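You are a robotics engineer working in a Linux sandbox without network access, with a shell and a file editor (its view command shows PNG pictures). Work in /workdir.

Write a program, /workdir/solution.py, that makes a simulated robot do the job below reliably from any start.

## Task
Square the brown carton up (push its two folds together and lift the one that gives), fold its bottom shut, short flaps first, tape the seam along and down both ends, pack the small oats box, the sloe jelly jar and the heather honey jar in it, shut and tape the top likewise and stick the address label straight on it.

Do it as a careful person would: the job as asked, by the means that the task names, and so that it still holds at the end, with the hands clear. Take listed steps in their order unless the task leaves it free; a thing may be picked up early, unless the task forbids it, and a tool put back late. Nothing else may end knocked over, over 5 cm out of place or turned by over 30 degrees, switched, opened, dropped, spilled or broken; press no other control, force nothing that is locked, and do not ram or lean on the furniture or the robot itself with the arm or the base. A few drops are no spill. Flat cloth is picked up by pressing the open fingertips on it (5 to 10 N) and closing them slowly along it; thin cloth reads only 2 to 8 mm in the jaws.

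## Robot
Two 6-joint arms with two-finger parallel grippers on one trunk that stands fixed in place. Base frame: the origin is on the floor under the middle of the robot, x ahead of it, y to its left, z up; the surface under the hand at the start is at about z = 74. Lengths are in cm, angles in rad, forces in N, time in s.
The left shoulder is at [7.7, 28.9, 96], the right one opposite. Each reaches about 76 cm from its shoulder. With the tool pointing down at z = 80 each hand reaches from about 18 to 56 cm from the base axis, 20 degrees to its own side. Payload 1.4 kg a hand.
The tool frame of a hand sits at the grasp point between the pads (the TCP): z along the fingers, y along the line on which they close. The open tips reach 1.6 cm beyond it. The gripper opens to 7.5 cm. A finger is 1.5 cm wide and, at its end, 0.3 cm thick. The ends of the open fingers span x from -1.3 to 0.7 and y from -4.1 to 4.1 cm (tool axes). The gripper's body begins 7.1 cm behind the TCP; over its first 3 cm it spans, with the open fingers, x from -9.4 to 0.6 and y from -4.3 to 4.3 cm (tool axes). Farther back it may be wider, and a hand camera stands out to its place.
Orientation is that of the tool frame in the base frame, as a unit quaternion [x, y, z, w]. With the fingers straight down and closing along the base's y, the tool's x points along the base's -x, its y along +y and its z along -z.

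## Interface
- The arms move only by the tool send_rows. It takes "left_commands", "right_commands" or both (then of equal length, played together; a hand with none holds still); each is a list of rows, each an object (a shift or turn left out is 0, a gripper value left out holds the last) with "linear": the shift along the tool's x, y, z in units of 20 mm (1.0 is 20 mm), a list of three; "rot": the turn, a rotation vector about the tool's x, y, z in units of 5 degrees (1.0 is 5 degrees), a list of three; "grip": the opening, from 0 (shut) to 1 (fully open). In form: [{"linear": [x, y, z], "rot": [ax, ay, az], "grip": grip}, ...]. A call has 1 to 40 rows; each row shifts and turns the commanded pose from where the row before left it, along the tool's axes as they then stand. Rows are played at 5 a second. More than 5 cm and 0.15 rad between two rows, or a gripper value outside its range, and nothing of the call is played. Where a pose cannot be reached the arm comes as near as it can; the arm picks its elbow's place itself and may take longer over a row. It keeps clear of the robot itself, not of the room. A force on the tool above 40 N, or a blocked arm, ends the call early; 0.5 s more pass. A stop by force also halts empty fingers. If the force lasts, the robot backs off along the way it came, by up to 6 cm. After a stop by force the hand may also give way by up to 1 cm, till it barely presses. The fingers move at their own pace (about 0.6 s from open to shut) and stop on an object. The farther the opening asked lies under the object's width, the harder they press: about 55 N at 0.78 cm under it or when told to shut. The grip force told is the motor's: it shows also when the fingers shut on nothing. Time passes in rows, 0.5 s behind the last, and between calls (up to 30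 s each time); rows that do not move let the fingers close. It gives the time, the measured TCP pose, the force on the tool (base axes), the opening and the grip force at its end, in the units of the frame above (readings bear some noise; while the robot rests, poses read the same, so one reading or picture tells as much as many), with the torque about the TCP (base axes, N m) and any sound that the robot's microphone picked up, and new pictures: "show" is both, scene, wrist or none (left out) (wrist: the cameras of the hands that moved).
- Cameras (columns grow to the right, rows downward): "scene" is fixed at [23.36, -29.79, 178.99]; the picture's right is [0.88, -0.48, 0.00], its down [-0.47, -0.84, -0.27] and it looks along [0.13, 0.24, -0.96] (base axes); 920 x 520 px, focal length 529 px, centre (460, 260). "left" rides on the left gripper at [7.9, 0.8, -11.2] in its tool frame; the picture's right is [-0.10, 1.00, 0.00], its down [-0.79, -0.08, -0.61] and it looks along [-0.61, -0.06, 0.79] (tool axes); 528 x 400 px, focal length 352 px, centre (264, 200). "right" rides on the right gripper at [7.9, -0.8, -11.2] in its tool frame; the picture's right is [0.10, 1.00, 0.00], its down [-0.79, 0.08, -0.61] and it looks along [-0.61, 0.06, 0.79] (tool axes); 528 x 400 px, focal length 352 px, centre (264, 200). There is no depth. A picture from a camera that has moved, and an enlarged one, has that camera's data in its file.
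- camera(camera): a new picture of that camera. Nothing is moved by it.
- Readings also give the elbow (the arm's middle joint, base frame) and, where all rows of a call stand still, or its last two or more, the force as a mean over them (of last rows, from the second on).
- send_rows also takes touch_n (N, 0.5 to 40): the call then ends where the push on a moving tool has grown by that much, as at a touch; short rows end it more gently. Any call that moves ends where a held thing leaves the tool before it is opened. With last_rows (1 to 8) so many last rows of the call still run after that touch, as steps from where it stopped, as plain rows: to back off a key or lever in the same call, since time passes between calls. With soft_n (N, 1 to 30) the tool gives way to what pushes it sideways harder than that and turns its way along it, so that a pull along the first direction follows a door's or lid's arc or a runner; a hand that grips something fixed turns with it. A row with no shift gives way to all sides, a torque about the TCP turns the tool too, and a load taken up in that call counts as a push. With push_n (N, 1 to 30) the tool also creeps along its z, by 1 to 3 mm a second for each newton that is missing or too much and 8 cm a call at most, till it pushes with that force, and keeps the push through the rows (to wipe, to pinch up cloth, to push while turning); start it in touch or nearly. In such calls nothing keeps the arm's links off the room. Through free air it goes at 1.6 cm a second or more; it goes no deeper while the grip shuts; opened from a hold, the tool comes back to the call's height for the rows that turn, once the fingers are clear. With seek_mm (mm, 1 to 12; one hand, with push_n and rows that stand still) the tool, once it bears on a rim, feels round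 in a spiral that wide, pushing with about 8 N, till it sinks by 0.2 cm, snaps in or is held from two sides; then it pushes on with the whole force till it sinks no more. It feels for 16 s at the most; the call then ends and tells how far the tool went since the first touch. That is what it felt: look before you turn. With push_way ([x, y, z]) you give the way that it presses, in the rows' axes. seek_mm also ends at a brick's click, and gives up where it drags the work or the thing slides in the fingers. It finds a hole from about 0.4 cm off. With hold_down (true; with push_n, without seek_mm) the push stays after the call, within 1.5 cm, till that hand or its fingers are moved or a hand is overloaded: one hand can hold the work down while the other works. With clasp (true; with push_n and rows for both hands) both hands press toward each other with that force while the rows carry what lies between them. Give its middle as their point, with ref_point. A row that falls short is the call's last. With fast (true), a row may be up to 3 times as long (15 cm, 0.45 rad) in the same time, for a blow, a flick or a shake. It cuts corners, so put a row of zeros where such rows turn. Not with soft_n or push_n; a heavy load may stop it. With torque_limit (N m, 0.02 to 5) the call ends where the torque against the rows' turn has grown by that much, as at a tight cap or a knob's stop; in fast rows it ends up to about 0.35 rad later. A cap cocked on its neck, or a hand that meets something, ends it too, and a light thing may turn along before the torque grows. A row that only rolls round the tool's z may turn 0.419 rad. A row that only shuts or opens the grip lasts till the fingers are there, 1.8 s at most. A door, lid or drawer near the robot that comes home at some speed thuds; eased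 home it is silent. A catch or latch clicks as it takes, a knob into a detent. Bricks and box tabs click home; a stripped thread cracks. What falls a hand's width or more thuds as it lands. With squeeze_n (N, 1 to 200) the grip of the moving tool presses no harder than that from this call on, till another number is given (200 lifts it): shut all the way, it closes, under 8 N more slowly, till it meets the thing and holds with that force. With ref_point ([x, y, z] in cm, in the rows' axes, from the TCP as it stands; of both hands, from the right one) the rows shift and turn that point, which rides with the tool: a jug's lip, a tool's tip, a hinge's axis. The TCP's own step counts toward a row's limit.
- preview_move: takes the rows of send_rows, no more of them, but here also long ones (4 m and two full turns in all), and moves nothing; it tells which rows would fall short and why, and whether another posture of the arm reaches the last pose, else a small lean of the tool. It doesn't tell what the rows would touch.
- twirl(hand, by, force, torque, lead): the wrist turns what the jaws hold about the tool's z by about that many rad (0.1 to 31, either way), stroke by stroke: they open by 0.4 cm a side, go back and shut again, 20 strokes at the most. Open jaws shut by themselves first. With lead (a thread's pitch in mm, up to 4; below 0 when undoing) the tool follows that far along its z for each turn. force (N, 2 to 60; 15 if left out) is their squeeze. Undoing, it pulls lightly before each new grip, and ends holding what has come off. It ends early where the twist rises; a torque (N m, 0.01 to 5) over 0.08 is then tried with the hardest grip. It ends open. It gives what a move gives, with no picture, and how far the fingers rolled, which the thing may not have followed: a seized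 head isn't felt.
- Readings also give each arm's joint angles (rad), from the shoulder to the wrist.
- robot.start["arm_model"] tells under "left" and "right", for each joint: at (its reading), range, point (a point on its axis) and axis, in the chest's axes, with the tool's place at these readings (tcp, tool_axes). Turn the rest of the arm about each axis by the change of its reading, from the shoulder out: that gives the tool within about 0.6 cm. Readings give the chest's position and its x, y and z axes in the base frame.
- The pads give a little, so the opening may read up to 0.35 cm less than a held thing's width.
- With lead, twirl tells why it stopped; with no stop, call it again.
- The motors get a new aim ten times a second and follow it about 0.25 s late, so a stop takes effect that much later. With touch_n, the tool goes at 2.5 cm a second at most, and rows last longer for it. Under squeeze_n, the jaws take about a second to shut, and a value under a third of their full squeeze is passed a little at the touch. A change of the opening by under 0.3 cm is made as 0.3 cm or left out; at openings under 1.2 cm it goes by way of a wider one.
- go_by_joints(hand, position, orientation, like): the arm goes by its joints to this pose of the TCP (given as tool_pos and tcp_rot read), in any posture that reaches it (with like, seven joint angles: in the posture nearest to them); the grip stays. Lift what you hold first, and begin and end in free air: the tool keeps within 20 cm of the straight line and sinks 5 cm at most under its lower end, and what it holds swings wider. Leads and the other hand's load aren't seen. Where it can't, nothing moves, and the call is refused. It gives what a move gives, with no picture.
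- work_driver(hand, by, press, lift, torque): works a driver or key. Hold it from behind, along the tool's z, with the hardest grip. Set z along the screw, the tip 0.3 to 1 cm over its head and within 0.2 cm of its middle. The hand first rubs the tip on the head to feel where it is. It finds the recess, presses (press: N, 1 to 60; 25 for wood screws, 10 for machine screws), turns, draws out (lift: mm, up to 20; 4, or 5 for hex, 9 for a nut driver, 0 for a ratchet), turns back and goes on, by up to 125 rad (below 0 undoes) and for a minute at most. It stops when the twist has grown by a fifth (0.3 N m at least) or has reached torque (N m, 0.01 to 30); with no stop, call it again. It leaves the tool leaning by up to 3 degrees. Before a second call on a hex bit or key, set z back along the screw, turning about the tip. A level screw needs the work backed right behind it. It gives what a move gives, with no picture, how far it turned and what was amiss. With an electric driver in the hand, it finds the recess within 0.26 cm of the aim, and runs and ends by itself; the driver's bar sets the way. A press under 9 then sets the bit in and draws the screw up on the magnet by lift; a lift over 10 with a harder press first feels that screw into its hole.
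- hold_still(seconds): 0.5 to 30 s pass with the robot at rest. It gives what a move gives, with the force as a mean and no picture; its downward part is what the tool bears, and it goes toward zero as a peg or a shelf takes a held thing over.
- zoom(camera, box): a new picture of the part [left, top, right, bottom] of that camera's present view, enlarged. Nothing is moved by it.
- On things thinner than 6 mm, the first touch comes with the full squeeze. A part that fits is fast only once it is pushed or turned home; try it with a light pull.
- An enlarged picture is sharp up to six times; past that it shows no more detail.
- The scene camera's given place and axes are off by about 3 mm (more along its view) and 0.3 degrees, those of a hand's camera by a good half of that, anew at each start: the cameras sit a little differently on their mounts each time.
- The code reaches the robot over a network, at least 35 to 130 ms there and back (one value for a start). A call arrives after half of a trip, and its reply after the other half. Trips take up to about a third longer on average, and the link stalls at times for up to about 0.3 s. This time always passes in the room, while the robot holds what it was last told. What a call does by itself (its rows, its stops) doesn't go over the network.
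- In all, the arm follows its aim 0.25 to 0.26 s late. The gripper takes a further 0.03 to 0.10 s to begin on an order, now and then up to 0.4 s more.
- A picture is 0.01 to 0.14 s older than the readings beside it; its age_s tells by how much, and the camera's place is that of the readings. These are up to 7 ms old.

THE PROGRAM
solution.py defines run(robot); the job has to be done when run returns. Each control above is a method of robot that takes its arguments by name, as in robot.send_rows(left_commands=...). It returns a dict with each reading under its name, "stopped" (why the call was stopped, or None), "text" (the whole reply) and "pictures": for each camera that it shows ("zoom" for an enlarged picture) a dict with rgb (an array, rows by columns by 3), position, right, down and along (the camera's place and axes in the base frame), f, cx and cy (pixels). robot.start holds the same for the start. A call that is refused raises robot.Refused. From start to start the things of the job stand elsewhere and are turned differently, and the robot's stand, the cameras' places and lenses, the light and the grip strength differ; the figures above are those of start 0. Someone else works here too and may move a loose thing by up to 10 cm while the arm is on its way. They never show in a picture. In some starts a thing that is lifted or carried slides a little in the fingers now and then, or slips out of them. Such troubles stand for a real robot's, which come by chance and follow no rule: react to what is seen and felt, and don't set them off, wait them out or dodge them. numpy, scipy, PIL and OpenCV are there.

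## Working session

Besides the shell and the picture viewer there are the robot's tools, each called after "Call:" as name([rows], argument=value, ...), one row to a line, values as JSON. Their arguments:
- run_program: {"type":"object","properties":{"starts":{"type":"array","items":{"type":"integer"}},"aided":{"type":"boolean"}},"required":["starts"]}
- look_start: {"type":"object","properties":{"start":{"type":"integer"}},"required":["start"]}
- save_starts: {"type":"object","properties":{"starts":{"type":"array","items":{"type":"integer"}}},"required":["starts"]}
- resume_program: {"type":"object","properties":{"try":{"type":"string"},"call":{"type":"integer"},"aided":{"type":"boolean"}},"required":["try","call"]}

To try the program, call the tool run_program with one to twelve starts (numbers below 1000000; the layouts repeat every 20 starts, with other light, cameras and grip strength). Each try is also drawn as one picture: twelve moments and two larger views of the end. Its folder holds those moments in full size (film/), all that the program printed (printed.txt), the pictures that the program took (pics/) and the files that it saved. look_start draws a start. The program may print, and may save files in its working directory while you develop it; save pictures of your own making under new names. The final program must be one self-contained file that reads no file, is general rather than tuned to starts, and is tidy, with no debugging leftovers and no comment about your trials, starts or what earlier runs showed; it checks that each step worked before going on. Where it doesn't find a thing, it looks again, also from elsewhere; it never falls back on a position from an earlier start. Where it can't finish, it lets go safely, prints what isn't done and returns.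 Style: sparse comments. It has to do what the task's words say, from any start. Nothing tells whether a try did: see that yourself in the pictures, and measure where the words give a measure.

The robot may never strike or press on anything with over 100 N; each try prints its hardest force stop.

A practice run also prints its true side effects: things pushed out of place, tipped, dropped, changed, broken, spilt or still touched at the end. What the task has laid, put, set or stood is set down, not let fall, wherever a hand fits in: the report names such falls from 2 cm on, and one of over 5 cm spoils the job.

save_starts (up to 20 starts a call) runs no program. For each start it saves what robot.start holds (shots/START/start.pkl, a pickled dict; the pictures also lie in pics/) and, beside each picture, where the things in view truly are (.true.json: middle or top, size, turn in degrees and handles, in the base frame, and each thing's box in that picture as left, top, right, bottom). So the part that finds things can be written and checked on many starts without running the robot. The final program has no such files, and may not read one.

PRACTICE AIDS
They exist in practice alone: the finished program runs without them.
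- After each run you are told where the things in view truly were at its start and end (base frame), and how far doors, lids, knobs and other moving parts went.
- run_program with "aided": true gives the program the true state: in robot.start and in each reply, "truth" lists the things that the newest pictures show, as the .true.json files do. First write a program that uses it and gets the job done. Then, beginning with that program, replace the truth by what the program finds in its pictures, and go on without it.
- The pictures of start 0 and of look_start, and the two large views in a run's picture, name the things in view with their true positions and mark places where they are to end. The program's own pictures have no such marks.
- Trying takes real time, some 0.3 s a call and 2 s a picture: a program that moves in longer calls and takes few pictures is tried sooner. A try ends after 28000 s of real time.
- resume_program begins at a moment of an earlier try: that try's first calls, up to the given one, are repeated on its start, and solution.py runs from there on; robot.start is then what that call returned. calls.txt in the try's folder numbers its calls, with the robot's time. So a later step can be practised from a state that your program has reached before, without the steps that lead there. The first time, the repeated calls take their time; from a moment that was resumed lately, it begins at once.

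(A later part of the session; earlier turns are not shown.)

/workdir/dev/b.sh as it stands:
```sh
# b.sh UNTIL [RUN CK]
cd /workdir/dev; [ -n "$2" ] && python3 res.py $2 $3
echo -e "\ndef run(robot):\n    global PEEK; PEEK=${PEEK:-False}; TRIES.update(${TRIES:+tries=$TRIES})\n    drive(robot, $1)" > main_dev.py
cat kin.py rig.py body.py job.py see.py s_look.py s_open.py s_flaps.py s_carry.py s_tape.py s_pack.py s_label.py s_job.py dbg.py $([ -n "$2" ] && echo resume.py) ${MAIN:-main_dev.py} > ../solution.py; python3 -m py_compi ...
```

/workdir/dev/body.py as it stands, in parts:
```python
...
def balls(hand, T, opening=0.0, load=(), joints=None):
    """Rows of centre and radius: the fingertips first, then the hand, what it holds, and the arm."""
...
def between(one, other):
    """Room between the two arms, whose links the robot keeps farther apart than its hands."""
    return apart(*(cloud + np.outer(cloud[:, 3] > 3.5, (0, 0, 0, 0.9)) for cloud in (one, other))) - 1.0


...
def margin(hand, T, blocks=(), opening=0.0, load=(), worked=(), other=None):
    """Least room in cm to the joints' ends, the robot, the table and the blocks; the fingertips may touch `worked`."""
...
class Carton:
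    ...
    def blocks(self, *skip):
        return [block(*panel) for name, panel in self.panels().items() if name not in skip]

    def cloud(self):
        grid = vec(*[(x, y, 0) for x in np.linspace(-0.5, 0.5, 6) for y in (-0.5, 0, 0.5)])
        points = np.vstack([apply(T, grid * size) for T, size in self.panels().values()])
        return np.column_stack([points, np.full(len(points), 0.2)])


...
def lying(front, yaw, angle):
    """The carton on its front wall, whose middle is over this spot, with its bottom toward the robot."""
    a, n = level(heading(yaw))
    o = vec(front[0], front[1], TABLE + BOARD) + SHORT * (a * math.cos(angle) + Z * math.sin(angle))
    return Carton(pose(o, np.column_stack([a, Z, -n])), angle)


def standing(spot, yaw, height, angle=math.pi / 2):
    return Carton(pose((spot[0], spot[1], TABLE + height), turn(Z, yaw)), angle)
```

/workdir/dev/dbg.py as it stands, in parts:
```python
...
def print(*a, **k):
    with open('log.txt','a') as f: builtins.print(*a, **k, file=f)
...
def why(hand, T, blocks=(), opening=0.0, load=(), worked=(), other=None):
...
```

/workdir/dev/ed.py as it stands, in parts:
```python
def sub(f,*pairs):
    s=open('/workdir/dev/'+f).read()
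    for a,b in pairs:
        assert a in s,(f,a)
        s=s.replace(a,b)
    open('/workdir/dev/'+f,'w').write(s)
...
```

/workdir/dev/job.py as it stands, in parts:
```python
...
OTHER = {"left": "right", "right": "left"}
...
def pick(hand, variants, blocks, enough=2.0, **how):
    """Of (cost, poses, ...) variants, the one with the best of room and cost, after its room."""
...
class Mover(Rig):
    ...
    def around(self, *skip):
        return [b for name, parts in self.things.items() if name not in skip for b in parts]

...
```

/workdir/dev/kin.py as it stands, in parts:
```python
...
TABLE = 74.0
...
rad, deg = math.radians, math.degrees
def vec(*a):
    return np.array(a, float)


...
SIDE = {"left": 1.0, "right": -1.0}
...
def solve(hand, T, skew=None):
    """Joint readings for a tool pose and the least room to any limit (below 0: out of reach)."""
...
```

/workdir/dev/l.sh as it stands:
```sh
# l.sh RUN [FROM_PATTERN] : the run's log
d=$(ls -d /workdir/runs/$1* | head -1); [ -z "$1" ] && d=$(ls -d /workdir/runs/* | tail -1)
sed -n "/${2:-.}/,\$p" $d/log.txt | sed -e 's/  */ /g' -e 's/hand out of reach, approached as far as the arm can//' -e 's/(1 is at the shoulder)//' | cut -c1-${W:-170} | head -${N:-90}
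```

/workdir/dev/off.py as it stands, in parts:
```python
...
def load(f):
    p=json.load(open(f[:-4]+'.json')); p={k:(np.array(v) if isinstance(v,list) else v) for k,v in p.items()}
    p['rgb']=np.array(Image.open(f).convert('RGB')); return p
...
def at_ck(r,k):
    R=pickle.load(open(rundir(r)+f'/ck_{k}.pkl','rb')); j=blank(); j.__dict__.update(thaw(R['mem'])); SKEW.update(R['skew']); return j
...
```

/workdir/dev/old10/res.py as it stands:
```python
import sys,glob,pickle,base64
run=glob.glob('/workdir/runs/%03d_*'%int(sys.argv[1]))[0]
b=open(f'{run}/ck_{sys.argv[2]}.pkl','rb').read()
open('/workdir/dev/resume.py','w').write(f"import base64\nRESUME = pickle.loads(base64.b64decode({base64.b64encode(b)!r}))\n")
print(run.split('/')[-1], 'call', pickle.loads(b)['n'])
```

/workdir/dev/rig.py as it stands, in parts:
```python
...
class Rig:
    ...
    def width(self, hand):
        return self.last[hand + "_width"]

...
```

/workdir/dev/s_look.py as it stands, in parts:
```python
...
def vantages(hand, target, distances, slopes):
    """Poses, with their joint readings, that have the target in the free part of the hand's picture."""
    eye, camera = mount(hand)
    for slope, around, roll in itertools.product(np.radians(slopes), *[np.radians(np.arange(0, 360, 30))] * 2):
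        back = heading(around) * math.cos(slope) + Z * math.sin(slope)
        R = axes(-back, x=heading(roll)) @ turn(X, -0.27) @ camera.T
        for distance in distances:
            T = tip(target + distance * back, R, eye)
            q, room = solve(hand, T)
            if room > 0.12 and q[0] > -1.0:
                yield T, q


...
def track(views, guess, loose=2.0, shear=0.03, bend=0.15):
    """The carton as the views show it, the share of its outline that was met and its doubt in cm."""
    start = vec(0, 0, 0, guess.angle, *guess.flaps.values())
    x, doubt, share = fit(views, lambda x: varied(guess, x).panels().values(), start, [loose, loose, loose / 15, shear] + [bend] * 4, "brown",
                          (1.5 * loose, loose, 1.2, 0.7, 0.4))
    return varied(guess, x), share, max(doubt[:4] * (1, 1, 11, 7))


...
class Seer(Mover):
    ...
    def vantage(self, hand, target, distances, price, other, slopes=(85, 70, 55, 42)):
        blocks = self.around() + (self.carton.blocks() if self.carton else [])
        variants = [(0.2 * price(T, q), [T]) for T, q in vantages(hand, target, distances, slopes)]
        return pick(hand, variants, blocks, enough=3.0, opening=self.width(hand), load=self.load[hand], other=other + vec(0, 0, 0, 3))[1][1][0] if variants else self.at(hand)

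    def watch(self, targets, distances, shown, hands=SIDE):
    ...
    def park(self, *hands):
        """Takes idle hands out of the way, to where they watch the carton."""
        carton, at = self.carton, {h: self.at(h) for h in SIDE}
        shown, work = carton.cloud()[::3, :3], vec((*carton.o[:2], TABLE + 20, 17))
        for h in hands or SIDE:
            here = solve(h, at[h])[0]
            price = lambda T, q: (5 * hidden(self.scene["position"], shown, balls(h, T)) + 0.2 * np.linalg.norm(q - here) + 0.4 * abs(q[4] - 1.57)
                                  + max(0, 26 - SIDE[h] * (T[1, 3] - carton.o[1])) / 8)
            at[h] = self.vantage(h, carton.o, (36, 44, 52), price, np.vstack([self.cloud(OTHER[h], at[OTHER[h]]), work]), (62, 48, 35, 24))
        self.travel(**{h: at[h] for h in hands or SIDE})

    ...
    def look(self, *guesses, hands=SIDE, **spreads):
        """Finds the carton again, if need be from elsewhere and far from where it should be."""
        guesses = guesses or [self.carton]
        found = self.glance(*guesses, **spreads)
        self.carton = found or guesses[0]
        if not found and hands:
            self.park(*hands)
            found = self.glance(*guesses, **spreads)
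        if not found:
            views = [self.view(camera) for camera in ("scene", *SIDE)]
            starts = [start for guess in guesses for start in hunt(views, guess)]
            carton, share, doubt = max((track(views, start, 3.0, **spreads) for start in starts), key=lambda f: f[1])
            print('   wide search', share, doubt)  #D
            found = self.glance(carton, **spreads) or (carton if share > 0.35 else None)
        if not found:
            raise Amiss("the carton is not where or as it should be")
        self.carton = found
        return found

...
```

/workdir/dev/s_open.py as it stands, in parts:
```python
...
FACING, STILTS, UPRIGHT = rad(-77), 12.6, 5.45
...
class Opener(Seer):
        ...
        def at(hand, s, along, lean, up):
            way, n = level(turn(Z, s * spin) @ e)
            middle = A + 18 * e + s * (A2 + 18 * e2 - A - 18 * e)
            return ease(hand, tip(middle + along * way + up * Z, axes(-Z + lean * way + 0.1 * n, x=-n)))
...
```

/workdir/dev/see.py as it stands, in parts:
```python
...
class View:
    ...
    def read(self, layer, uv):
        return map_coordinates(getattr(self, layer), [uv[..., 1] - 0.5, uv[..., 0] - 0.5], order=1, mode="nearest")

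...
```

```bash
cd /workdir/dev && N=120 ./l.sh 110_start40 | grep -v '^ lag\|^ \[' 
```

```text
-- ck 0 call 0 real 0
== look_round () t0
 calibrated 0.66709006 [ 0.6 1.1 0.3 -2.6 0.1 -3.1] [ 0.3 0.19 -0.42] [ 0.4 -0.1 -0.2 0.4 -0.7 -1.2] [-0.25 0.18 -0.15]
-- ck 1 call 23 real 42
== prepare () t39
 look#19 slr [0.77] d0.07 o[ 38. -23.9 74.6] yaw-102 th2 err[-0.4 0.5] 1 th-0 flaps 0 0 0 nan / 0 -0 -0 0
 sites [ 38. -13.] [35. -9.] 18.5 41.0
 place 1.5 [ 39.22 -16.05] -103 True
 move sloe [29.54 4.84 -0. ] [36. 12.5 -1.05]
 take sloe 2.0
 found sloe k0 0.70 true[29.7 4.3 77.1] yaw36.0 tilt0 err[-0.2 0.5] -0
 in hand sloe [-0.17 -0.03 -0.01] [-0. 0.3 0. ] 0.73
 found sloe k0 0.68 true[36.1 11.8 77.1] yaw21.0 tilt0 err[-0.3 0.6] -0
-- ck 2 call 45 real 62
== open_up () t62
 look#26 sr [0.79] d0.12 o[ 38. -23.9 74.6] yaw-102 th2 err[-0.4 0.4] 1 th-0 flaps 0 0 0 nan / 0 -0 0 0
 place 1.5 [ 39.21 -16.14] -103 True
 place 1.5 [ 39.21 -16.14] -103 True
 look#29 slr [0.68] d0.09 o[ 38. -23.9 74.6] yaw-102 th2 err[-0.4 0.5] 0 th-1 flaps 0 0 0 -0 / 0 0 0 0
 touch 38.8 [ 33.61 -42.17 74.37] [42. -4.31 73.64]
 touch 37.5 [ 33.61 -41.94 74.39] [41.68 -5.33 73.67]
 open 2.8 [ 33.66 -39.07 82.25] [41.65 -5.35 73.66]
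 open 18.3 [ 37.57 -23.45 87. ] [42.19 -4.79 73.68]
 place 1.0 [ 40.5 -17.5] -99 False
 open 18.4 [ 38.86 -24.45 87.01] [42.49 -5.73 73.66]
 look#32 slr [0.63 0.54 0.26 0.63] d0.07 o[ 38.6 -23.7 81.3] yaw-103 th67 err[-0.4 0.5] 0 th-0 flaps 0 0 -0 -0 / -0 -0 -0 -0
-- ck 3 call 62 real 87
== raise_tube () t84
 look#35 slr [0.61] d0.07 o[ 38.6 -23.7 81.3] yaw-103 th67 err[-0.4 0.5] 0 th-0 flaps 0 0 -0 -0 / -1 0 -0 -1
 stand room 2.0
 look#38 slr [0.71] d0.08 o[ 38.6 -23.7 81.3] yaw-103 th67 err[-0.4 0.4] 0 th-1 flaps 0 0 -0 -0 / -2 1 1 -0
 look#41 slr [0.02 0.6 ] d0.09 o[ 45.5 -26.6 81.1] yaw-98 th63 err[-0.4 0.1] 0 th-3 flaps 1 -0 0 -0 / -3 1 2 1
== raise_tube () t107
 look#44 slr [0.62] d0.08 o[ 45.5 -26.6 81.1] yaw-98 th63 err[-0.3 0.3] 0 th-1 flaps 1 -0 0 -0 / -2 1 4 1
 stand room 2.0
 look#47 slr [0.64] d0.08 o[ 45.6 -26.6 81.1] yaw-98 th63 err[-0.3 0.4] 0 th-1 flaps 1 -0 0 -0 / -2 1 3 1
 look#50 slr [0.72 0.22] d0.10 o[ 39. -13.4 86.6] yaw-77 th66 err[-0.1 0.4] 0 th-1 flaps 1 0 0 -1 / 1 0 -1 -1
-- ck 4 call 98 real 143
== square () t135
 look#53 slr [0.71] d0.10 o[ 39. -13.4 86.6] yaw-77 th66 err[-0.1 0.4] 0 th-1 flaps 1 0 0 -1 / 1 0 -1 -1
 shear [1.1 1.8 2.1]
 look#56 slr [0.77] d0.31 o[ 39. -13.4 86.6] yaw-77 th66 err[-0.1 0.5] 1 th-0 flaps 1 0 0 -1 / 2 0 -0 -1
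 look#59 slr [0.77] d0.08 o[ 38. -13.6 86.6] yaw-75 th89 err[-0.2 0.3] 0 th0 flaps -1 0 0 1 / -0 -1 -1 2
-- ck 5 call 115 real 174
== shut_short () t154
 look#62 slr [0.77] d0.07 o[ 38. -13.6 86.6] yaw-75 th89 err[-0.2 0.3] 0 th0 flaps -1 0 0 1 / 0 -1 -1 2
 rake right 0.6 0.0
 pinch 2.0
 look#65 slr [0.75] d0.09 o[ 38. -13.6 86.6] yaw-75 th89 err[-0.2 0.3] 0 th0 flaps -1 0 0 1 / 0 -1 -1 2
 look#68 slr [0.73] d0.17 o[ 38.1 -13.9 86.6] yaw-75 th86 err[-0.2 0.3] 1 th0 flaps -2 0 0 1 / -0 -1 -1 2
 look#71 slr [0.73] d0.08 o[ 38. -13.7 86.6] yaw-75 th87 err[-0.2 0.3] 0 th1 flaps -1 0 0 97 / -0 -1 -1 87
 rake left 0.5 0.4
 pinch 2.0
 look#74 slr [0.69] d0.10 o[ 38. -13.7 86.6] yaw-75 th87 err[-0.2 0.4] 0 th1 flaps -1 0 0 97 / -0 -1 -1 87
 look#77 slr [0.68] d0.09 o[ 38. -13.7 86.6] yaw-75 th87 err[-0.4 0.2] 1 th1 flaps -2 0 0 96 / 1 -2 -1 87
 look#80 slr [0.63] d0.10 o[ 38.2 -13.8 86.6] yaw-75 th88 err[-0.3 0.4] 0 th-0 flaps -2 0 89 84 / 1 -1 92 86
-- ck 6 call 167 real 261
== shut_long () t212
 back 2.0
 front 2.0
 hold 2.0
 take gun 2.0
 found gun k0 0.59 true[ 37.8 -59.8 76.9] yaw-5.0 tilt0 err[-0.3 -0.1] -1
 in hand gun [ 0.01 0.01 -0.04] [0. 0.1 0. ] 0.09
 look#85 sl [0.69] d0.12 o[ 37.6 -14.2 86.6] yaw-79 th89 err[-0.1 0.4] 0 th-1 flaps 90 90 90 90 / 90 90 90 90
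 roller [15.1 0.8 0.5]
 ~ ['heard: rip']
 roller [11.8 -0.5 5.2]
 roller [10.5 -4.6 3.2]
 ~ ['heard: snap']
 roller [-5.3 -2. 3. ]
 roller [-8.5 1.9 19.4]
 in hand gun [ 0. 0. -0.01] [0. 0. 0.] 0.09
 found gun k0 0.58 true[ 39.6 -62.1 76.9] yaw17.0 tilt0 err[-0.1 -0.6] 0
 look#91 slr [0.12] d0.50 o[37. 3.3 86.6] yaw-80 th89 err[ 2. -16.7] 3 th-0 flaps 50 49 88 88 / 90 90 90 90
 look#94 slr [0.12] d0.77 o[37. 3.3 86.6] yaw-80 th89 err[ 2.1 -15.9] 1 th-0 flaps 50 49 88 88 / 90 90 90 90
 wide search 0.6724109 0.12214378994457993
 look#100 slr [0.68] d0.09 o[37. 3.3 86.6] yaw-80 th89 err[-0.1 0.5] 0 th0 flaps 50 49 88 88 / 90 91 90 90
 tape [-0. -0. 1. -0. 0.2 0.2 0.4 0.3 0.2 -0. -0. ]
== shut_long () t315
 look#106 slr [0.5 0.57 0.58 0.59 0.66 0.7 0.58 0.65 0.68] d0.08 o[37. 3.3 86.6] yaw-80 th89 err[-0.1 0.5] 0 th0 flaps 50 49 88 88 / 55 91 90 90
 back 2.0
 front 2.0
 hold 2.0
 take gun 2.0
 found gun k0 0.62 true[ 39.6 -62.1 76.9] yaw17.0 tilt0 err[-0. -0.3] -0
 in hand gun [0.69 0.02 0.19] [0. 0.2 0. ] 0.3
 look#111 sl [0.24] d0.48 o[41.6 3.1 86.5] yaw-64 th89 err[-2.6 0.3] 21 th0 flaps 91 53 99 96 / 90 90 90 90 lower lnan r-0 f2 b10
 roller [14.6 -0. -0.1]
 roller [13.7 -0.2 4.2]
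 roller [12.9 -2.9 3.4]
 roller [-4.6 -0.6 3.4]
 roller [-8.4 1.7 19.7]
 ! tight way 0.8 ('right', 'reach:1.1')
 in hand gun [ 0.01 0.01 -0.04] [0. 0.1 0. ] 0.09
 found gun k0 0.58 true[ 38.3 -62.3 76.9] yaw19.0 tilt0 err[ 0.8 -0.2] 1
 look#117 slr [0.13] d0.33 o[35.7 19.3 86.6] yaw-85 th88 err[ 0.8 -13.8] 2 th1 flaps 52 50 89 89 / 90 90 90 90
 look#120 slr [0.13] d0.34 o[35.7 19.3 86.6] yaw-85 th88 err[ 0.8 -13.8] 2 th1 flaps 52 50 89 89 / 90 90 90 90
 wide search 0.49508852 0.13562309183336416
 look#125 sl [0.69] d0.12 o[35.7 19.3 86.6] yaw-85 th88 err[0. 0.6] 0 th0 flaps 52 50 89 89 / 90 90 90 90
 tape [-0. 0.1 0.9 0.1 0.2 0.2 0.2 0.1 0.1 0.2 0.3]
```

```bash
cd /workdir/dev && N=75 ./l.sh 110_start41 'ck 4' | grep -v '^ \[' 
```

```text
-- ck 4 call 118 real 189
== square () t166
 look#65 slr [0.58] d0.12 o[ 37.1 -19.8 86.6] yaw-79 th63 err[0.7 0.2] 0 th2 flaps 0 0 0 -1 / -1 4 1 -1
 shear [1.1 1.8 2.1]
 look#68 slr [0.83] d0.12 o[ 37.1 -19.8 86.6] yaw-80 th63 err[0.6 0.1] 0 th1 flaps 0 0 0 -1 / -1 3 1 -0
 look#71 slr [0.64] d0.09 o[ 36. -19.8 86.6] yaw-77 th89 err[0.5 0.2] 0 th-1 flaps 1 0 0 -1 / -0 2 2 -0
-- ck 5 call 135 real 225
== shut_short () t187
 look#74 slr [0.63] d0.09 o[ 36. -19.8 86.6] yaw-77 th89 err[0.5 0.2] 0 th-1 flaps 1 0 0 -1 / -0 2 2 -1
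 rake right 0.6 0.0
 pinch 2.0
 look#77 slr [0.73] d0.18 o[ 36. -19.8 86.6] yaw-77 th89 err[0.5 0.2] 0 th-0 flaps 1 0 0 -1 / 1 2 2 -1
 look#80 slr [0.97] d0.10 o[ 36.5 -20. 86.6] yaw-77 th87 err[0.4 0.2] 0 th-0 flaps 0 0 0 -1 / 0 2 2 -1
 lag 0 1.1 0.2 [0.1 0.1]
 lag 0 1.0 -0.1 [0.1 0.1]
 lag 0 0.9 -0.4 [0.1 0. ]
 lag 1 2.0 -0.9 [0. 0.1]
 lag 1 2.0 -1.0 [0. 0.1]
 lag 1 2.0 -1.0 [0. 0.1]
 lag 2 1.9 -1.0 [0. 0.1]
 lag 2 1.9 -1.0 [0. 0.1]
 lag 2 1.9 -1.0 [0. 0.1]
 lag 3 0.8 -1.0 [-0.2 0.6]
 lag 4 0.4 -1.0 [-0.1 0.8]
 ! stop 209.3 stopped in row 2 (right hand): the force on the tool passed its limit at 52 N (the readings are from after the []
 AMISS stopped in row 2 (right hand): the force on the tool passed its limit at 52 N (the readings are from
 ! tight way 0.1 ('left', 'b-11:2.5') ('right', 'b-2:-0.6')
== shut_short () t225
 look#83 slr [0.64 0.63 0.64 0.64 0.64 0.64 0.55 0.55 0.57] d0.10 o[ 35.2 -16.2 86.6] yaw-78 th87 err[0.5 0.2] 0 th-0 flaps -1 0 0 9 / -2 2 2 10
 pinch 0.6
 look#86 slr [0.86] d0.11 o[ 35.2 -16.2 86.6] yaw-78 th87 err[0.5 0.3] 0 th2 flaps -1 0 0 9 / -1 3 2 9
 ! pinch width 1.44
 look#89 slr [0.74] d0.09 o[ 36.7 -17.8 86.6] yaw-76 th75 err[0.5 0.1] 0 th0 flaps -7 -1 4 9 / -8 0 5 10
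 rake right 0.7 0.0
 pinch 1.8
 look#92 slr [0.81] d0.14 o[ 36.7 -17.8 86.6] yaw-76 th75 err[0.5 0.2] 1 th1 flaps -7 -1 4 9 / -7 0 5 10
 look#95 slr [0.84] d0.14 o[ 37. -17.5 86.6] yaw-76 th75 err[0.3 0.2] 0 th0 flaps -0 -1 4 9 / -8 -1 5 10
 lag 0 0.4 0.6 [ 0.1 -0.1]
 lag 1 0.8 0.5 [ 0.1 -0.1]
 lag 2 1.3 0.5 [ 0.1 -0.1]
 lag 2 1.2 0.5 [ 0.1 -0.1]
 lag 2 1.2 0.5 [ 0. -0.1]
 lag 3 2.3 0.6 [ 0.1 -0. ]
 lag 3 2.3 0.7 [ 0. -0.]
 lag 3 2.3 0.8 [ 0.1 -0. ]
 lag 4 3.0 1.0 [0.2 0.4]
 lag 4 2.9 1.0 [0.2 0.4]
 lag 4 2.9 1.0 [0.2 0.4]
 ! tight way 1.7 ('left', 'b-11:0.4') ('right', 'other:-2.2')
 ! stop 312.6 out of reach ["right : row 28 (row 28: the arm would meet the robot's body; short by 0.5 cm and 0.035 rad)"]
 ! tight way 1.5 ('left', 'stand:5.9') ('right', 'self:-1.7')
 ! stop 343.4 out of reach ["right : row 1 (row 1: the arm would meet the robot's body; short by 0.7 cm and 0.087 rad)"]
 AMISS a way was out of reach
 ! tight way 1.7 ('left', 'j3:2.0') ('right', 'self:-1.8')
 ! stop 377.4 out of reach ["right : row 6 (row 6: the arm would meet the robot's body; short by 1.3 cm and 0.122 rad)"]
 ! tight way 1.5 ('left', 'stand:6.0') ('right', 'self:-1.7')
 ! stop 408.1 out of reach ["right : row 1 (row 1: the arm would meet the robot's body; short by 0.8 cm and 0.087 rad)"]
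 ! tight way 1.7 ('left', 'j3:2.2') ('right', 'self:-1.8')
 ! stop 442.2 out of reach ["right : row 6 (row 6: the arm would meet the robot's body; short by 1.5 cm and 0.14 rad)"]
 ! tight way 1.5 ('left', 'stand:6.0') ('right', 'self:-1.6')
 ! stop 471.0 out of reach ["right : row 1 (row 1: the arm would meet the robot's body; short by 1.9 cm and 0.14 rad)"]
== shut_short () t479
 look#98 slr [0.68 0.68 0.64 0.65 0.66 0.62 0.65 0.65 0.6 ] d0.11 o[ 37. -16.3 86.6] yaw-77 th84 err[0.6 0.1] 0 th-0 flaps -4 -5 4 40 / -6 -3 5 22
 pinch 0.6
 look#101 slr [0.87] d0.09 o[ 37. -16.3 86.6] yaw-77 th84 err[0.5 0.3] 0 th2 flaps -4 -5 4 40 / -5 -3 5 22
 ! tight way 0.3 ('left', 'b-11:1.1') ('right', 'stand:0.5')
 look#104 slr [0.66] d0.09 o[ 37.5 -16.3 86.6] yaw-76 th80 err[0.4 0.2] 0 th-0 flaps -7 -6 4 40 / -8 -5 5 27
 rake right 0.8 0.1
 pinch 2.0
 look#107 slr [0.7] d0.11 o[ 37.5 -16.3 86.6] yaw-76 th80 err[0.4 0.2] 0 th0 flaps -7 -6 4 40 / -7 -5 5 27
 ! tight way 1.2 ('right', 'stand:0.1')
 look#110 slr [0.66] d0.12 o[ 38. -16.3 86.8] yaw-74 th79 err[0.4 0.1] 1 th0 flaps 0 -6 4 40 / -8 -6 5 27
 lag 0 3.7 1.0 [0.5 0.2]
 lag 0 3.2 1.0 [0.5 0.1]
 lag 0 3.2 1.0 [0.5 0.1]
```

```bash
cd /workdir/dev && N=40 W=200 ./l.sh 110_start44 'ck 1' | grep -v '^ \[' ; echo ------; N=32 W=200 ./l.sh 110_start45 'ck 1' | grep -v '^ \['; echo ------; N=30 W=200 ./l.sh 110_start52 'ck 1' | grep -v '^ \['
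```

```text
-- ck 1 call 24 real 43
== prepare () t45
 look#19 slr [0.83] d0.08 o[ 39.4 -30.2 74.6] yaw-79 th2 err[0.6 0.3] 1 th-1 flaps 0 0 0 -0 / -0 0 0 0
 sites [ 38. -13.] [35. -9.] 14.5 36.0
 place 0.4 [ 33. -17.5] -81 False
 move oats [22.73 12.67 2. ] [29.5 20. -0.35]
 take oats 1.4
 found oats k0 0.76 true[22.5 12.3 75.8] yaw-65.0 tilt0 err[0. 0.3] -1
 in hand oats [-0.1 0.03 0.07] [-0. 0.1 0. ] 0.53
 found oats k0 0.71 true[29.8 19.9 75.8] yaw-21.0 tilt0 err[-0.2 0.4] -0
 move sloe [34.56 1.98 -0. ] [27. 10. -0.7]
 take sloe 2.0
 found sloe k0 0.72 true[34.3 1.7 77.1] yaw156.0 tilt0 err[0.2 0.3] 0
 in hand sloe [-0.28 0.01 -0.07] [ 0. 0.2 -0. ] 0.67
 found sloe k0 0.75 true[26.9 9.9 77.1] yaw160.0 tilt0 err[0.2 0.3] 0
 move honey [21.05 -5.32 0. ] [42. 22.5 0.35]
 take honey 1.7
 found honey k0 0.37 true[20.8 -5.6 77.1] yaw-68.0 tilt0 err[0.3 0.2] 0
 ! tight way 0.3 ('left', 'stand:1.4')
 in hand honey [-0.17 0.02 -0.06] [ 0. 0. -0.] 0.45
 found honey k0 0.59 true[41.9 22.3 77.1] yaw-49.0 tilt0 err[-0.2 0.4] 0
-- ck 2 call 85 real 115
== open_up () t115
 look#36 sr [0.77] d0.09 o[ 39.4 -30.2 74.6] yaw-79 th2 err[0.6 0.2] 0 th-1 flaps 0 0 0 -0 / -0 0 0 0
 place 0.4 [ 33. -17.5] -81 False
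 look#39 slr [0.72] d0.12 o[ 39.4 -30.2 74.6] yaw-79 th2 err[0.4 0.1] 0 th-1 flaps 0 0 0 -0 / -0 0 0 0
 look#42 slr [0.73] d0.11 o[ 35.3 -26.5 74.6] yaw-80 th2 err[0.5 0.4] 0 th-1 flaps 0 0 0 -0 / 0 -0 -0 0
 place 0.6 [ 34.53 -18.74] -80 True
 look#45 slr [0.77] d0.11 o[ 35.3 -26.5 74.6] yaw-80 th2 err[0.5 0.3] 1 th-1 flaps nan 0 0 -0 / -0 -0 0 0
 touch 40.6 [ 39.76 -45.34 74.34] [32.21 -5.42 73.9 ]
 touch 37.7 [ 39.34 -44.53 74.39] [33.45 -7.3 74.49]
 open 9.9 [ 37.07 -37.54 83.12] [33.59 -9.94 75.17]
 ! tight way 1.6 ('left', 'stand:3.0') ('right', 'stand:-4.2')
 ! stop 187.1 out of reach ["right : row 3 (row 3: the arm would meet the robot's body; short by 1.2 cm and 0.105 rad)"]
 ! tight way 0.5 ('left', 'stand:3.0') ('right', 'stand:-4.2')
 ! stop 208.0 out of reach ["right : row 1 (row 1: the arm would meet the robot's body; short by 1.6 cm and 0.14 rad)"]
------
-- ck 1 call 23 real 36
== prepare () t36
 look#19 slr [0.66] d0.07 o[ 27.5 -36.7 74.6] yaw-81 th2 err[0.3 0.2] 0 th0 flaps 0 0 0 nan / 0 0 0 0
 sites [ 36.5 -14.5] [ 33. -10.] 16.0 35.5
 place 0.6 [ 28. -30.] -81 False
 move sloe [21.46 6.88 -0. ] [27. 10. -0.7]
 take sloe 2.0
 found sloe k0 0.68 true[21.3 6.8 77.1] yaw-121.0 tilt0 err[-0.1 0.3] -0
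 in hand sloe [-0.02 -0. -0.06] [-0. 0.1 0. ] 0.73
 found sloe k0 0.74 true[27. 10. 77.1] yaw-145.0 tilt0 err[-0.2 0.3] -0
 move oats [33.56 -0.41 2.48] [34.5 27.5 0. ]
 take oats 2.0
 found oats k0 0.71 true[33.4 -0.5 75.8] yaw-38.0 tilt0 err[-0.4 0.2] -0
 in hand oats [-0.5 -0.03 -0.08] [ 0. 0.1 -0.1] 0.7
 found oats k0 0.56 true[35. 27.6 75.8] yaw0.0 tilt0 err[-0.7 -0.1] 0
-- ck 2 call 64 real 78
== open_up () t80
 look#31 sr [0.67] d0.10 o[ 27.5 -36.7 74.6] yaw-81 th2 err[0.4 0.2] 0 th-0 flaps 0 0 0 nan / 0 0 0 0
 place 0.6 [ 28. -30.] -81 False
 look#34 slr [0.85] d0.13 o[ 27.5 -36.7 74.6] yaw-81 th2 err[0.4 0.3] 1 th0 flaps 0 0 0 nan / 0 0 0 0
 ! stop 94.4 out of reach ["left : row 4 (row 4: the arm would meet the robot's body; short by 1.0 cm and 0.017 rad)"]
 ! stop 95.2 out of reach ["left : row 1 (row 1: the arm would meet the robot's body; short by 1.4 cm and 0.017 rad)"]
 ! stop 96.0 out of reach ["left : row 1 (row 1: the arm would meet the robot's body; short by 1.5 cm and 0.052 rad)"]
 ! tight way 4.9 ('left', 'stand:-0.7') ('right', 'stand:-2.9')
 ! stop 131.3 out of reach ["right : row 35 (row 35: the arm would meet the robot's body; short by 1.2 cm and 0.122 rad)"]
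 ! stop 132.1 out of reach ["right : row 1 (row 1: the arm would meet the robot's body; short by 1.4 cm and 0.14 rad)"]
 AMISS a way was out of reach
 ! stop 136.4 out of reach ["right : row 4 (row 4: the arm would meet the robot's body; short by 1.3 cm and 0.14 rad)"]
 ! stop 137.2 out of reach ["right : row 1 (row 1: the arm would meet the robot's body; short by 1.4 cm and 0.14 rad)"]
 ! stop 139.4 out of reach ["right : row 3 (row 3: the arm would meet the robot's body; short by 0.9 cm and 0.105 rad)"]
------
-- ck 1 call 23 real 58
== prepare () t51
 look#19 slr [0.75] d0.08 o[ 53.4 -20.7 74.6] yaw-58 th2 err[-0.5 0.2] 1 th-0 flaps 0 0 0 nan / -0 0 0 0
 sites [ 42. -13.] [42. -9.] 33.5 41.0
 place 0.1 [ 40.5 -10. ] -72 False
 move sloe [40.72 7.32 0. ] [38.5 30. 0. ]
 take sloe 2.0
 found sloe k0 0.70 true[41.1 7. 77.1] yaw58.0 tilt0 err[-0.3 0.8] -0
 in hand sloe [-0.37 -0. 0.01] [-0. 0.5 0. ] 0.7
 found sloe k0 0.68 true[39. 29.4 77.1] yaw86.0 tilt0 err[-0.5 0.6] -0
 move oats [70.34 4.57 1.7 ] [51. 30. -1.4]
 take oats -15.6
 found oats k0 0.49 true[70.7 4.4 75.8] yaw-80.0 tilt0 err[0.1 0.6] -1
 AMISS the oats is not in the jaws
== prepare () t92
 look#29 slr [0.71] d0.06 o[ 53.4 -20.7 74.6] yaw-58 th2 err[-0.4 0.3] 1 th0 flaps 0 0 0 nan / -0 -0 -0 -0
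 sites [ 42. -13.] [42. -9.] 33.5 41.0
 place 0.1 [ 40.5 -10. ] -72 False
 move oats [70.77 4.97 1.73] [51. 30. -1.4]
 take oats -15.4
 found oats k0 0.37 true[71.9 4.2 75.8] yaw-79.0 tilt0 err[0.3 0.7] 0
 AMISS the oats is not in the jaws
== prepare () t109
 look#34 slr [0.71] d0.06 o[ 53.4 -20.7 74.6] yaw-58 th2 err[-0.4 0.4] 0 th0 flaps 0 0 0 nan / -0 -0 -0 -0
 sites [ 42. -13.] [42. -9.] 33.5 41.0
 place 0.1 [ 40.5 -10. ] -72 False
 move oats [72.2 4.88 1.77] [51. 30. -1.4]
```

```bash
cd /workdir/dev && N=125 W=150 ./l.sh 110_start55 'ck 1' | grep -v '^ \[\|^ lag' | head -90
```

```text
-- ck 1 call 23 real 33
== prepare () t31
 look#19 slr [0.76] d0.09 o[ 53.4 -32.8 74.6] yaw-75 th2 err[ 0.2 -0.3] 0 th-1 flaps 0 0 0 -0 / 0 0 0 -0
 sites [ 38. -13.] [37.5 -9. ] 29.0 35.5
 place 0.1 [ 40.5 -15. ] -81 False
 move sloe [37.18 -4.33 0. ] [34. 22.5 -0.35]
 take sloe 2.0
 found sloe k0 0.69 true[37. -4.3 77.1] yaw-154.0 tilt0 err[0.2 0.1] -0
 in hand sloe [-0.36 -0.01 0.09] [-0. 0.6 0. ] 0.7
 found sloe k0 0.55 true[33.6 22.4 77.1] yaw-84.0 tilt0 err[ 0.4 -0.1] 0
 move honey [55.75 -8.69 0. ] [41.5 12.5 -0.35]
 take honey 2.0
 found honey k0 0.55 true[55.6 -8.4 77.1] yaw-164.0 tilt0 err[ 0.1 -0. ] -0
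 in hand honey [ 0. -0. 0.] [-0. 0. 0.] 0.0
 found honey k1 0.44 true[40.7 12.5 77.1] yaw-154.0 tilt0 err[-0.3 0.2] -0
-- ck 2 call 68 real 78
== open_up () t81
 look#34 slr [0.69] d0.11 o[ 53.4 -32.8 74.6] yaw-74 th2 err[ 0.3 -0.3] 0 th-1 flaps 0 0 0 -0 / -0 0 0 -0
 place 0.1 [ 40.5 -15. ] -81 False
 look#37 slr [0.38] d0.14 o[ 53.4 -32.8 74.6] yaw-74 th2 err[ 0.2 -0.4] 0 th1 flaps 0 0 0 -0 / -0 1 0 0
 look#40 slr [0.58] d0.11 o[ 43.6 -24.4 74.6] yaw-76 th2 err[-0.3 -0.1] 0 th-2 flaps 0 0 0 -0 / 0 0 0 0
 place -0.2 [ 40.5 -15. ] -81 False
 look#43 slr [0.59] d0.15 o[ 43.6 -24.4 74.6] yaw-76 th2 err[ 0.2 -0.3] 0 th0 flaps 0 0 0 -0 / -0 0 0 0
 look#46 slr [0.61] d0.12 o[ 42.9 -23.5 74.6] yaw-78 th2 err[-0.2 -0.1] 1 th-2 flaps 0 0 0 -0 / 0 0 0 0
 look#49 slr [0.61] d0.34 o[ 42.9 -23.5 74.6] yaw-78 th2 err[0.2 0. ] 0 th-1 flaps 0 0 0 -0 / -0 0 0 1
 touch 40.3 [ 43.89 -43.54 74.72] [38.23 -3.61 73.5 ]
 touch 38.1 [ 43.49 -42.7 74.8 ] [39.33 -4.67 73.67]
 open 2.6 [ 42.44 -39.99 82.38] [39.29 -4.45 73.55]
 open 18.7 [ 39.51 -24.11 87.07] [39.3 -4.4 73.56]
 place 1.5 [ 41.3 -16. ] -79 True
 look#52 slr [0.55 0.52 0.19 0.56] d0.11 o[ 42.7 -21.9 81.1] yaw-86 th63 err[-0.2 -0.4] 0 th-1 flaps 1 0 0 -0 / 0 -0 0 -0
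-- ck 3 call 107 real 143
== raise_tube () t133
 look#55 slr [0.56] d0.10 o[ 42.7 -21.9 81.1] yaw-86 th63 err[-0.2 -0.3] 0 th-2 flaps 1 0 0 -0 / 0 -1 2 -1
 stand room 2.0
 look#58 slr [0.62] d0.12 o[ 42.7 -21.9 81.1] yaw-86 th63 err[-0.2 -0.2] 1 th-1 flaps 1 0 0 -0 / 0 -1 1 -0
 look#61 slr [0.52 0.04] d0.13 o[ 38.9 -12.1 86.6] yaw-78 th60 err[ 0.1 -0.3] 0 th-1 flaps 1 0 0 -1 / 1 -1 1 -2
-- ck 4 call 125 real 180
== square () t163
 look#64 slr [0.53] d0.13 o[ 38.9 -12.1 86.6] yaw-78 th60 err[ 0. -0.3] 0 th-1 flaps 1 0 0 -1 / 2 -1 1 -3
 shear [0.8 1.8 2.1]
 look#67 slr [0.67] d0.14 o[ 38.9 -12.1 86.6] yaw-78 th60 err[ 0.2 -0.5] 1 th-2 flaps 1 0 0 -1 / -0 -1 1 -3
 look#70 slr [0.62] d0.14 o[ 38. -12.7 86.6] yaw-75 th89 err[ 0.2 -0.3] 0 th0 flaps -0 0 0 0 / -1 1 1 -1
-- ck 5 call 142 real 216
== shut_short () t188
 look#73 slr [0.61] d0.15 o[ 38. -12.7 86.6] yaw-75 th89 err[ 0.2 -0.3] 0 th1 flaps -0 0 0 0 / -1 1 -2 -2
 rake right 0.6 0.0
 pinch 1.8
 look#76 slr [0.66] d0.14 o[ 38. -12.6 86.6] yaw-75 th89 err[ 0.1 -0.3] 0 th1 flaps -0 0 0 0 / -1 0 -2 -2
 look#79 slr [0.71] d0.19 o[ 38.3 -13.1 86.6] yaw-75 th85 err[ 0. -0.6] 1 th1 flaps -1 0 0 0 / -1 1 -2 -2
 ! stop 213.5 stopped in row 3 (right hand): the force on the tool passed its limit at 53 N (the readings are from after the []
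 AMISS stopped in row 3 (right hand): the force on the tool passed its limit at 53 N (the readings are from
 ! tight way 0.1 ('left', 'j3:1.9') ('right', 'b-2:-0.4')
== shut_short () t236
 look#82 slr [0.43 0.43 0.41 0.48 0.42 0.41 0.46 0.4 0.39] d0.12 o[36.3 -8.9 86.6] yaw-78 th88 err[ 0.4 -0.6] 0 th-3 flaps -1 0 0 9 / -3 7 -5 22
 pinch 0.8
 look#85 slr [0.58] d0.14 o[36.3 -8.9 86.6] yaw-78 th88 err[ 0.1 -0.7] 1 th-1 flaps -1 0 0 9 / -1 7 -5 22
 look#88 slr [0.63] d0.17 o[37.7 -8.9 86.6] yaw-76 th80 err[ 0.1 -0.2] 0 th1 flaps -7 -1 0 9 / -7 7 -2 22
 rake right 0.8 0.1
 pinch 1.7
 look#91 slr [0.6] d0.23 o[37.7 -8.9 86.6] yaw-76 th80 err[ 0. -0.4] 1 th-2 flaps -7 -1 0 9 / -7 6 -2 22
 look#94 slr [0.7] d0.23 o[38.2 -8.6 86.7] yaw-76 th79 err[ 0.1 -0.6] 1 th2 flaps -2 -1 0 9 / -7 7 -2 21
 look#97 slr [0.62] d0.19 o[38.4 -8.6 86.6] yaw-76 th77 err[ 0.1 -0.2] 0 th-1 flaps -4 -1 0 169 / -5 1 -3 88
 rake left 0.1 0.4
 pinch 2.0
 look#100 slr [0.64] d0.14 o[38.4 -8.6 86.6] yaw-76 th77 err[ 0.1 -0.2] 0 th1 flaps -4 -1 0 169 / -5 1 -3 88
 look#103 slr [0.57] d0.17 o[38.6 -8.6 86.7] yaw-76 th78 err[0.1 0.1] 0 th-1 flaps -2 -1 0 168 / -5 0 -3 88
== shut_short () t320
 look#106 slr [0.57 0.58 0.54] d0.17 o[ 38.8 -10. 86.6] yaw-76 th87 err[ 0.1 -0.2] 0 th-1 flaps -4 -1 16 125 / -2 1 17 88
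 pinch 2.0
 look#109 slr [0.61] d0.14 o[ 38.8 -10. 86.6] yaw-76 th87 err[ 0.1 -0.3] 0 th-0 flaps -4 -1 16 125 / -5 0 16 88
 ! tight way 1.1 ('right', 'other:0.0')
 look#112 slr [0.54] d0.20 o[39.3 -9.1 86.6] yaw-75 th87 err[ 0.1 -0.2] 0 th-0 flaps -8 -1 16 113 / -5 1 15 88
 rake left 0.5 0.4
 pinch 2.0
 look#115 slr [0.63] d0.11 o[39.3 -9.1 86.6] yaw-75 th87 err[ 0.1 -0.5] 0 th4 flaps -8 -1 16 113 / -7 1 15 88
 look#118 slr [0.54] d0.20 o[39.5 -9.2 86.6] yaw-75 th87 err[ 0.1 -0.3] 1 th2 flaps -2 -1 16 101 / -5 1 15 88
 look#121 slr [0.65] d0.13 o[39.3 -8.6 86.6] yaw-75 th92 err[ 0. -0.3] 0 th0 flaps -5 -1 89 101 / -3 -2 88 88
-- ck 6 call 284 real 556
== shut_long () t396
 back 2.0
 front 2.0
 hold 2.0
 take gun 2.0
```

```bash
cd /workdir/dev && cat ed.py res.py && cat > t1.py <<'E'
exec(open('off.py').read())
j=at_ck('110_start44',2)
for o,ang in (((34.5,-18.7),42),((28,-30),2),((37,-9),90)):
  c=lying(o,rad(-80),rad(ang)) if ang<90 else standing((37,-16),FACING,STILTS)
  for h in SIDE:
    vs=list(vantages(h,c.o,(36,44,52),(62,48,35,24)))
    work=vec((*c.o[:2],TABLE+20,20))
    r=np.array([(margin(h,T,j.around()+c.blocks(),7.5),between(balls(h,T,7.5),work),T[1,3]-c.o[1]) for T,q in vs])
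    ok=r[r[:,0]>2]
    print(o,h,len(vs),len(ok),'best work room',np.sort(ok[:,1])[::-1][:5].round(1))
E
python3 t1.py; grep -n "body" /workdir/runs/110_start4[145]/log.txt | wc -l
```

```text
def sub(f,*pairs):
    s=open('/workdir/dev/'+f).read()
    for a,b in pairs:
        assert a in s,(f,a)
        s=s.replace(a,b)
    open('/workdir/dev/'+f,'w').write(s)
def cut(f,a,b,new):
    s=open('/workdir/dev/'+f).read(); i=s.index(a); j=s.index(b,i+1) if b else len(s)
    open('/workdir/dev/'+f,'w').write(s[:i]+new+s[j:])
import sys,glob,pickle,base64
run=glob.glob('/workdir/runs/%s*'%(sys.argv[1] if '_' in sys.argv[1] else '%03d_'%int(sys.argv[1])))[0]
b=open(f'{run}/ck_{sys.argv[2]}.pkl','rb').read()
open('/workdir/dev/resume.py','w').write(f"import base64\nRESUME = pickle.loads(base64.b64decode({base64.b64encode(b)!r}))\n")
print(run.split('/')[-1], 'call', pickle.loads(b)['n'])
(34.5, -18.7) left 175 96 best work room [11.  10.8 10.8 10.6 10.6]
(34.5, -18.7) right 101 44 best work room [-4.4 -4.9 -5.5 -5.8 -7. ]
(28, -30) left 142 50 best work room [10.3 10.2 10.  10.  10. ]
(28, -30) right 96 33 best work room [ -8.6  -8.9  -9.2 -10.2 -10.8]
(37, -9) left 150 81 best work room [12.5 12.5 12.4 12.3 12.2]
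(37, -9) right 65 33 best work room [-3.2 -3.3 -3.5 -3.6 -4.6]
95
```

```bash
cd /workdir/dev && cat > p1.py <<'E'
from ed import *
sub('s_look.py',
("track(views, start, 3.0, **spreads) for","track(views, start, **{**spreads, \"loose\": 3.0}) for"),
("np.radians(np.arange(0, 360, 30))] * 2)","np.radians(np.arange(0, 360, 20))] * 2)"),
("q[0] > -1.0","q[0] > -1.2"),
("""        return pick(hand, variants, blocks, enough=3.0, opening=self.width(hand), load=self.load[hand], other=other + vec(0, 0, 0, 3))[1][1][0] if variants else self.at(hand)
""","""        for _, T in sorted(variants, key=lambda v: v[0]):
            if margin(hand, T, blocks, self.width(hand), self.load[hand], other=other + vec(0, 0, 0, 3)) > 3:
                return T
        return self.at(hand)
"""),
("variants = [(0.2 * price(T, q), [T]) for T, q in vantages(hand, target, distances, slopes)]","variants = [(price(T, q), T) for T, q in vantages(hand, target, distances, slopes)]"),
("""+ max(0, 26 - SIDE[h] * (T[1, 3] - carton.o[1])) / 8)""","""+ max(0, 26 - SIDE[h] * (T[1, 3] - carton.o[1])) / 8 + max(0, 6 - between(balls(h, T), work)) / 2)"""),
("np.vstack([self.cloud(OTHER[h], at[OTHER[h]]), work]), (62","self.cloud(OTHER[h], at[OTHER[h]]), (62"),
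("vec((*carton.o[:2], TABLE + 20, 17))","np.array([[*carton.o[:2], TABLE + 20, 17]])"),
)
E
python3 p1.py; cat > t1.py <<'E'
exec(open('off.py').read())
j=at_ck('110_start44',2)
j.travel=lambda **k:[print(h,T[:3,3].round(),solve(h,T)[0].round(1),round(between(balls(h,T,7.5),vec((*j.carton.o[:2],TABLE+20,17))[None][0]),1),why(h,T,j.around())) for h,T in k.items()]
for o,ang in (((34.5,-18.7),42),((28,-30),2),((37,-9),90)):
  j.carton=lying(o,rad(-80),rad(ang)) if ang<90 else standing((37,-16),FACING,STILTS)
  t=time.time(); j.park(); print(time.time()-t)
E
python3 t1.py
```

```text
left [ 29.   5. 104.] [ 0.8 -0.1  1.8  0.9  1.4 -0.7] 11.2 stand:6.9
right [ 22. -39.  90.] [-1.   0.2  2.2  1.3  0.8 -1.1] -1.9 stand:5.7
0.7729747295379639
left [24. -8. 99.] [ 1.1  0.2  1.6  0.8  1.4 -0.1] 9.3 stand:3.6
right [ 17. -44.  93.] [-1.1 -0.   2.1  1.3  1.2 -0.8] -9.8 stand:5.1
0.7580130100250244
left [ 22.  10. 111.] [ 0.9 -0.3  1.6  1.3  1.6 -0.2] 14.1 stand:5.5
right [ 18. -30. 106.] [ 0.1 -1.   2.1  1.4  1.5 -0.9] 6.1 j3:3.6
0.6923313140869141
```

```bash
cd /workdir/dev && PEEK=True TRIES=1 ./b.sh 6 110_start41 5
```

```text
110_start41 call 135
built
```

Call:
resume_program(try="110_start41", call=135, aided=true)

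```text
start 41: the program ran to its end; ended at 225 s after 47 calls; force stops 1, the hardest at 55 N; side effects: none; picture: runs/111_start41/film.png
truly, at the start (base frame, cm): brown carton middle [40.1, -21.4, 74.2], turned -64.0 degrees; small oats box middle [34.3, -2.8, 75.8], turned 89.0 degrees; brown carton inside top [36.1, -23.3, 81.8], turned -64.0 degrees; sloe jelly jar middle [27.0, 19.0, 77.1], turned 145.0 degrees; heather honey jar middle [26.5, 9.5, 77.1], turned -51.0 degrees; address label middle [44.1, 1.3, 81.5], turned -84.0 degrees; label feeder middle [46.7, 1.6, 77.7], turned -84.0 degrees; brown carton left bottom flap middle [30.9, -21.9, 74.8], turned to 0.0 degrees (shut 90.0, open 0.0); brown carton front bottom flap middle [32.1, -25.3, 74.2], turned to 0.0 degrees (shut 90.0, open 0.0); brown carton left wall middle [38.5, -18.2, 74.8], turned to 2.0 degrees (shut 90.0, open 0.0); brown carton left top flap middle [46.2, -14.6, 74.8], turned to 0.0 degrees (shut 90.0, open 0.0); brown carton front top flap middle [48.1, -17.6, 74.2], turned to 0.0 degrees (shut 90.0, open 0.0); brown carton back bottom flap middle [38.6, -38.8, 75.1], turned to 0.0 degrees (shut 90.0, open 0.0); brown carton back wall middle [46.6, -34.9, 75.1], turned to 178.0 degrees (shut 90.0, open 0.0); brown carton back top flap middle [54.6, -31.1, 75.1], turned to 0.0 degrees (shut 90.0, open 0.0); carton leaflet middle [71.9, -32.1, 87.3], turned -77.0 degrees
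truly, at the end (base frame, cm): brown carton middle [27.4, -17.0, 86.6], turned -79.0 degrees; small oats box middle [37.1, 15.0, 75.8], turned -160.0 degrees; brown carton inside top [35.0, -15.5, 91.1], turned -79.0 degrees; sloe jelly jar middle [27.0, 19.0, 77.1], turned 145.0 degrees; heather honey jar middle [26.5, 9.5, 77.1], turned -51.0 degrees; address label middle [44.1, 1.4, 81.5], turned -84.0 degrees; brown carton right bottom flap middle [37.1, -26.2, 95.1], turned to 9.4 degrees (shut 90.0, open 0.0); brown carton right wall middle [37.2, -26.8, 86.6], turned to 87.0 degrees (shut 90.0, open 0.0); brown carton front bottom flap middle [27.4, -17.0, 95.5], turned to -0.8 degrees (shut 90.0, open 0.0); brown carton left bottom flap middle [32.9, -4.9, 95.1], turned to 0.0 degrees (shut 90.0, open 0.0); brown carton right top flap middle [37.2, -26.8, 78.2], turned to -0.0 degrees (shut 90.0, open 0.0); brown carton back bottom flap middle [42.6, -14.8, 95.5], turned to 0.4 degrees (shut 90.0, open 0.0); brown carton front top flap middle [27.5, -17.0, 77.8], turned to 1.0 degrees (shut 90.0, open 0.0); brown carton left wall middle [32.9, -4.9, 86.6], turned to 87.0 degrees (shut 90.0, open 0.0); brown carton back wall middle [42.6, -14.8, 86.6], turned to 93.0 degrees (shut 90.0, open 0.0); brown carton back top flap middle [42.6, -14.8, 77.8], turned to 0.5 degrees (shut 90.0, open 0.0)
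truly, parts that move: brown carton left bottom flap turns from 90 (shut) to 0 (open) degrees: 0 at the start, 0 to 0 on the way, 0 at the end; brown carton front bottom flap turns from 90 (shut) to 0 (open) degrees: 0 at the start, -1.2 to 0.8 on the way, -0.8 at the end; brown carton left wall turns from 90 (shut) to 0 (open) degrees: 2 at the start, 2 to 135 on the way, 87 at the end; brown carton left top flap turns from 90 (shut) to 0 (open) degrees: 0 at the start, -0.1 to 0 on the way, -0.1 at the end; brown carton front top flap turns from 90 (shut) to 0 (open) degrees: 0 at the start, -0.2 to 3.6 on the way, 1 at the end; brown carton back bottom flap turns from 90 (shut) to 0 (open) degrees: 0 at the start, -2.3 to 12.2 on the way, 0.4 at the end; brown carton back wall turns from 90 (shut) to 0 (open) degrees: 178 at the start, 45 to 178 on the way, 93 at the end; brown carton back top flap turns from 90 (shut) to 0 (open) degrees: 0 at the start, 0 to 1.4 on the way, 0.5 at the end
FAILED 5 fold the bottom's short flaps stopped in row 2 (right hand): the force on the tool passed its limit at 55 N (the readings are from after the stop); the commanded pose is now the measured one
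```

```bash
cd /workdir/dev && N=40 ./l.sh 111 | grep 'peek\|stop'; ls ../runs/111_start41/pics | tail -30 | tr '\n' ' '; cat mont.py
```

```text
 peek#12 o[ 36.6 -20.3 86.6] yaw-77 u[0. 0.] th85 0 0 0 -1 l[-5.4 -7.2 9.6] r[13.9 -4.2 9.4]
 peek#15 o[ 36.3 -17.9 86.6] yaw-76 u[0. 0.] th100 -1 0 0 18 l[-3.4 -7.3 9.6] r[10.7 -3.9 9. ]
 peek#18 o[ 36.3 -17.9 86.6] yaw-76 u[0. 0.] th99 -1 0 0 22 l[-3.4 -7.4 9.6] r[10.6 -3.6 7.8]
 peek#21 o[ 36.2 -17.8 86.6] yaw-76 u[0. 0.] th99 -1 0 0 22 l[-3.4 -7.3 9.6] r[11.1 -3.3 6.3]
 peek#24 o[ 36.1 -17.6 86.6] yaw-76 u[0. 0.] th98 -1 0 0 23 l[-3.6 -7.4 9.6] r[11.8 -3. 4.7]
 peek#27 o[ 36.1 -17.6 86.6] yaw-76 u[0. 0.] th98 -1 0 0 23 l[-3.8 -7.2 9.5] r[12.1 -3.2 4.4]
 ! stop 210.3 stopped in row 2 (right hand): the force on the tool passed its limit at 55 N (the readings are from after the []
 AMISS stopped in row 2 (right hand): the force on the tool passed its limit at 55 N (the readings are from
FAILED stopped in row 2 (right hand): the force on the tool passed its limit at 55 N (the readings are from after the stop); the commanded pose is now the measured one
179_zoom.json 179_zoom.png 180_left.json 180_left.png 181_right.json 181_right.png 185_zoom.json 185_zoom.png 186_left.json 186_left.png 187_right.json 187_right.png 191_zoom.json 191_zoom.png 192_left.json 192_left.png 193_right.json 193_right.png 197_zoom.json 197_zoom.png 198_left.json 198_left.png 199_right.json 199_right.png 201_zoom.json 201_zoom.png 202_left.json 202_left.png 203_right.json 203_right.png import sys, glob, os
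from PIL import Image, ImageDraw
# mont.py out cols width files...
out, cols, w = sys.argv[1], int(sys.argv[2]), int(sys.argv[3])
fs = sys.argv[4:]
ims = [Image.open(f).convert('RGB') for f in fs]
h = max(int(i.height * w / i.width) for i in ims if i.width/i.height>1.5) if any(i.width/i.height>1.5 for i in ims) else max(int(i.height * w / i.width) for i in ims)
M = Image.new('RGB', (cols * w, h * ((len(ims) + cols - 1) // cols)))
for k, (i, f) in enumerate(zip(ims, fs)):
    s = min(w / i.width, h / i.height)
    i = i.resize((int(i.width * s), int(i.height * s)), Image.LANCZOS)
    d = ImageDraw.Draw(i); d.rectangle([0,0,7*len(os.path.basename(f)),12],fill=(0,0,0)); d.text((2, 0), os.path.basename(f)[:-4], fill=(255, 255, 0))
    M.paste(i, ((k % cols) * w, (k // cols) * h))
M.save(f'/workdir/pics/{out}.jpg', quality=88)
print(M.size)
```

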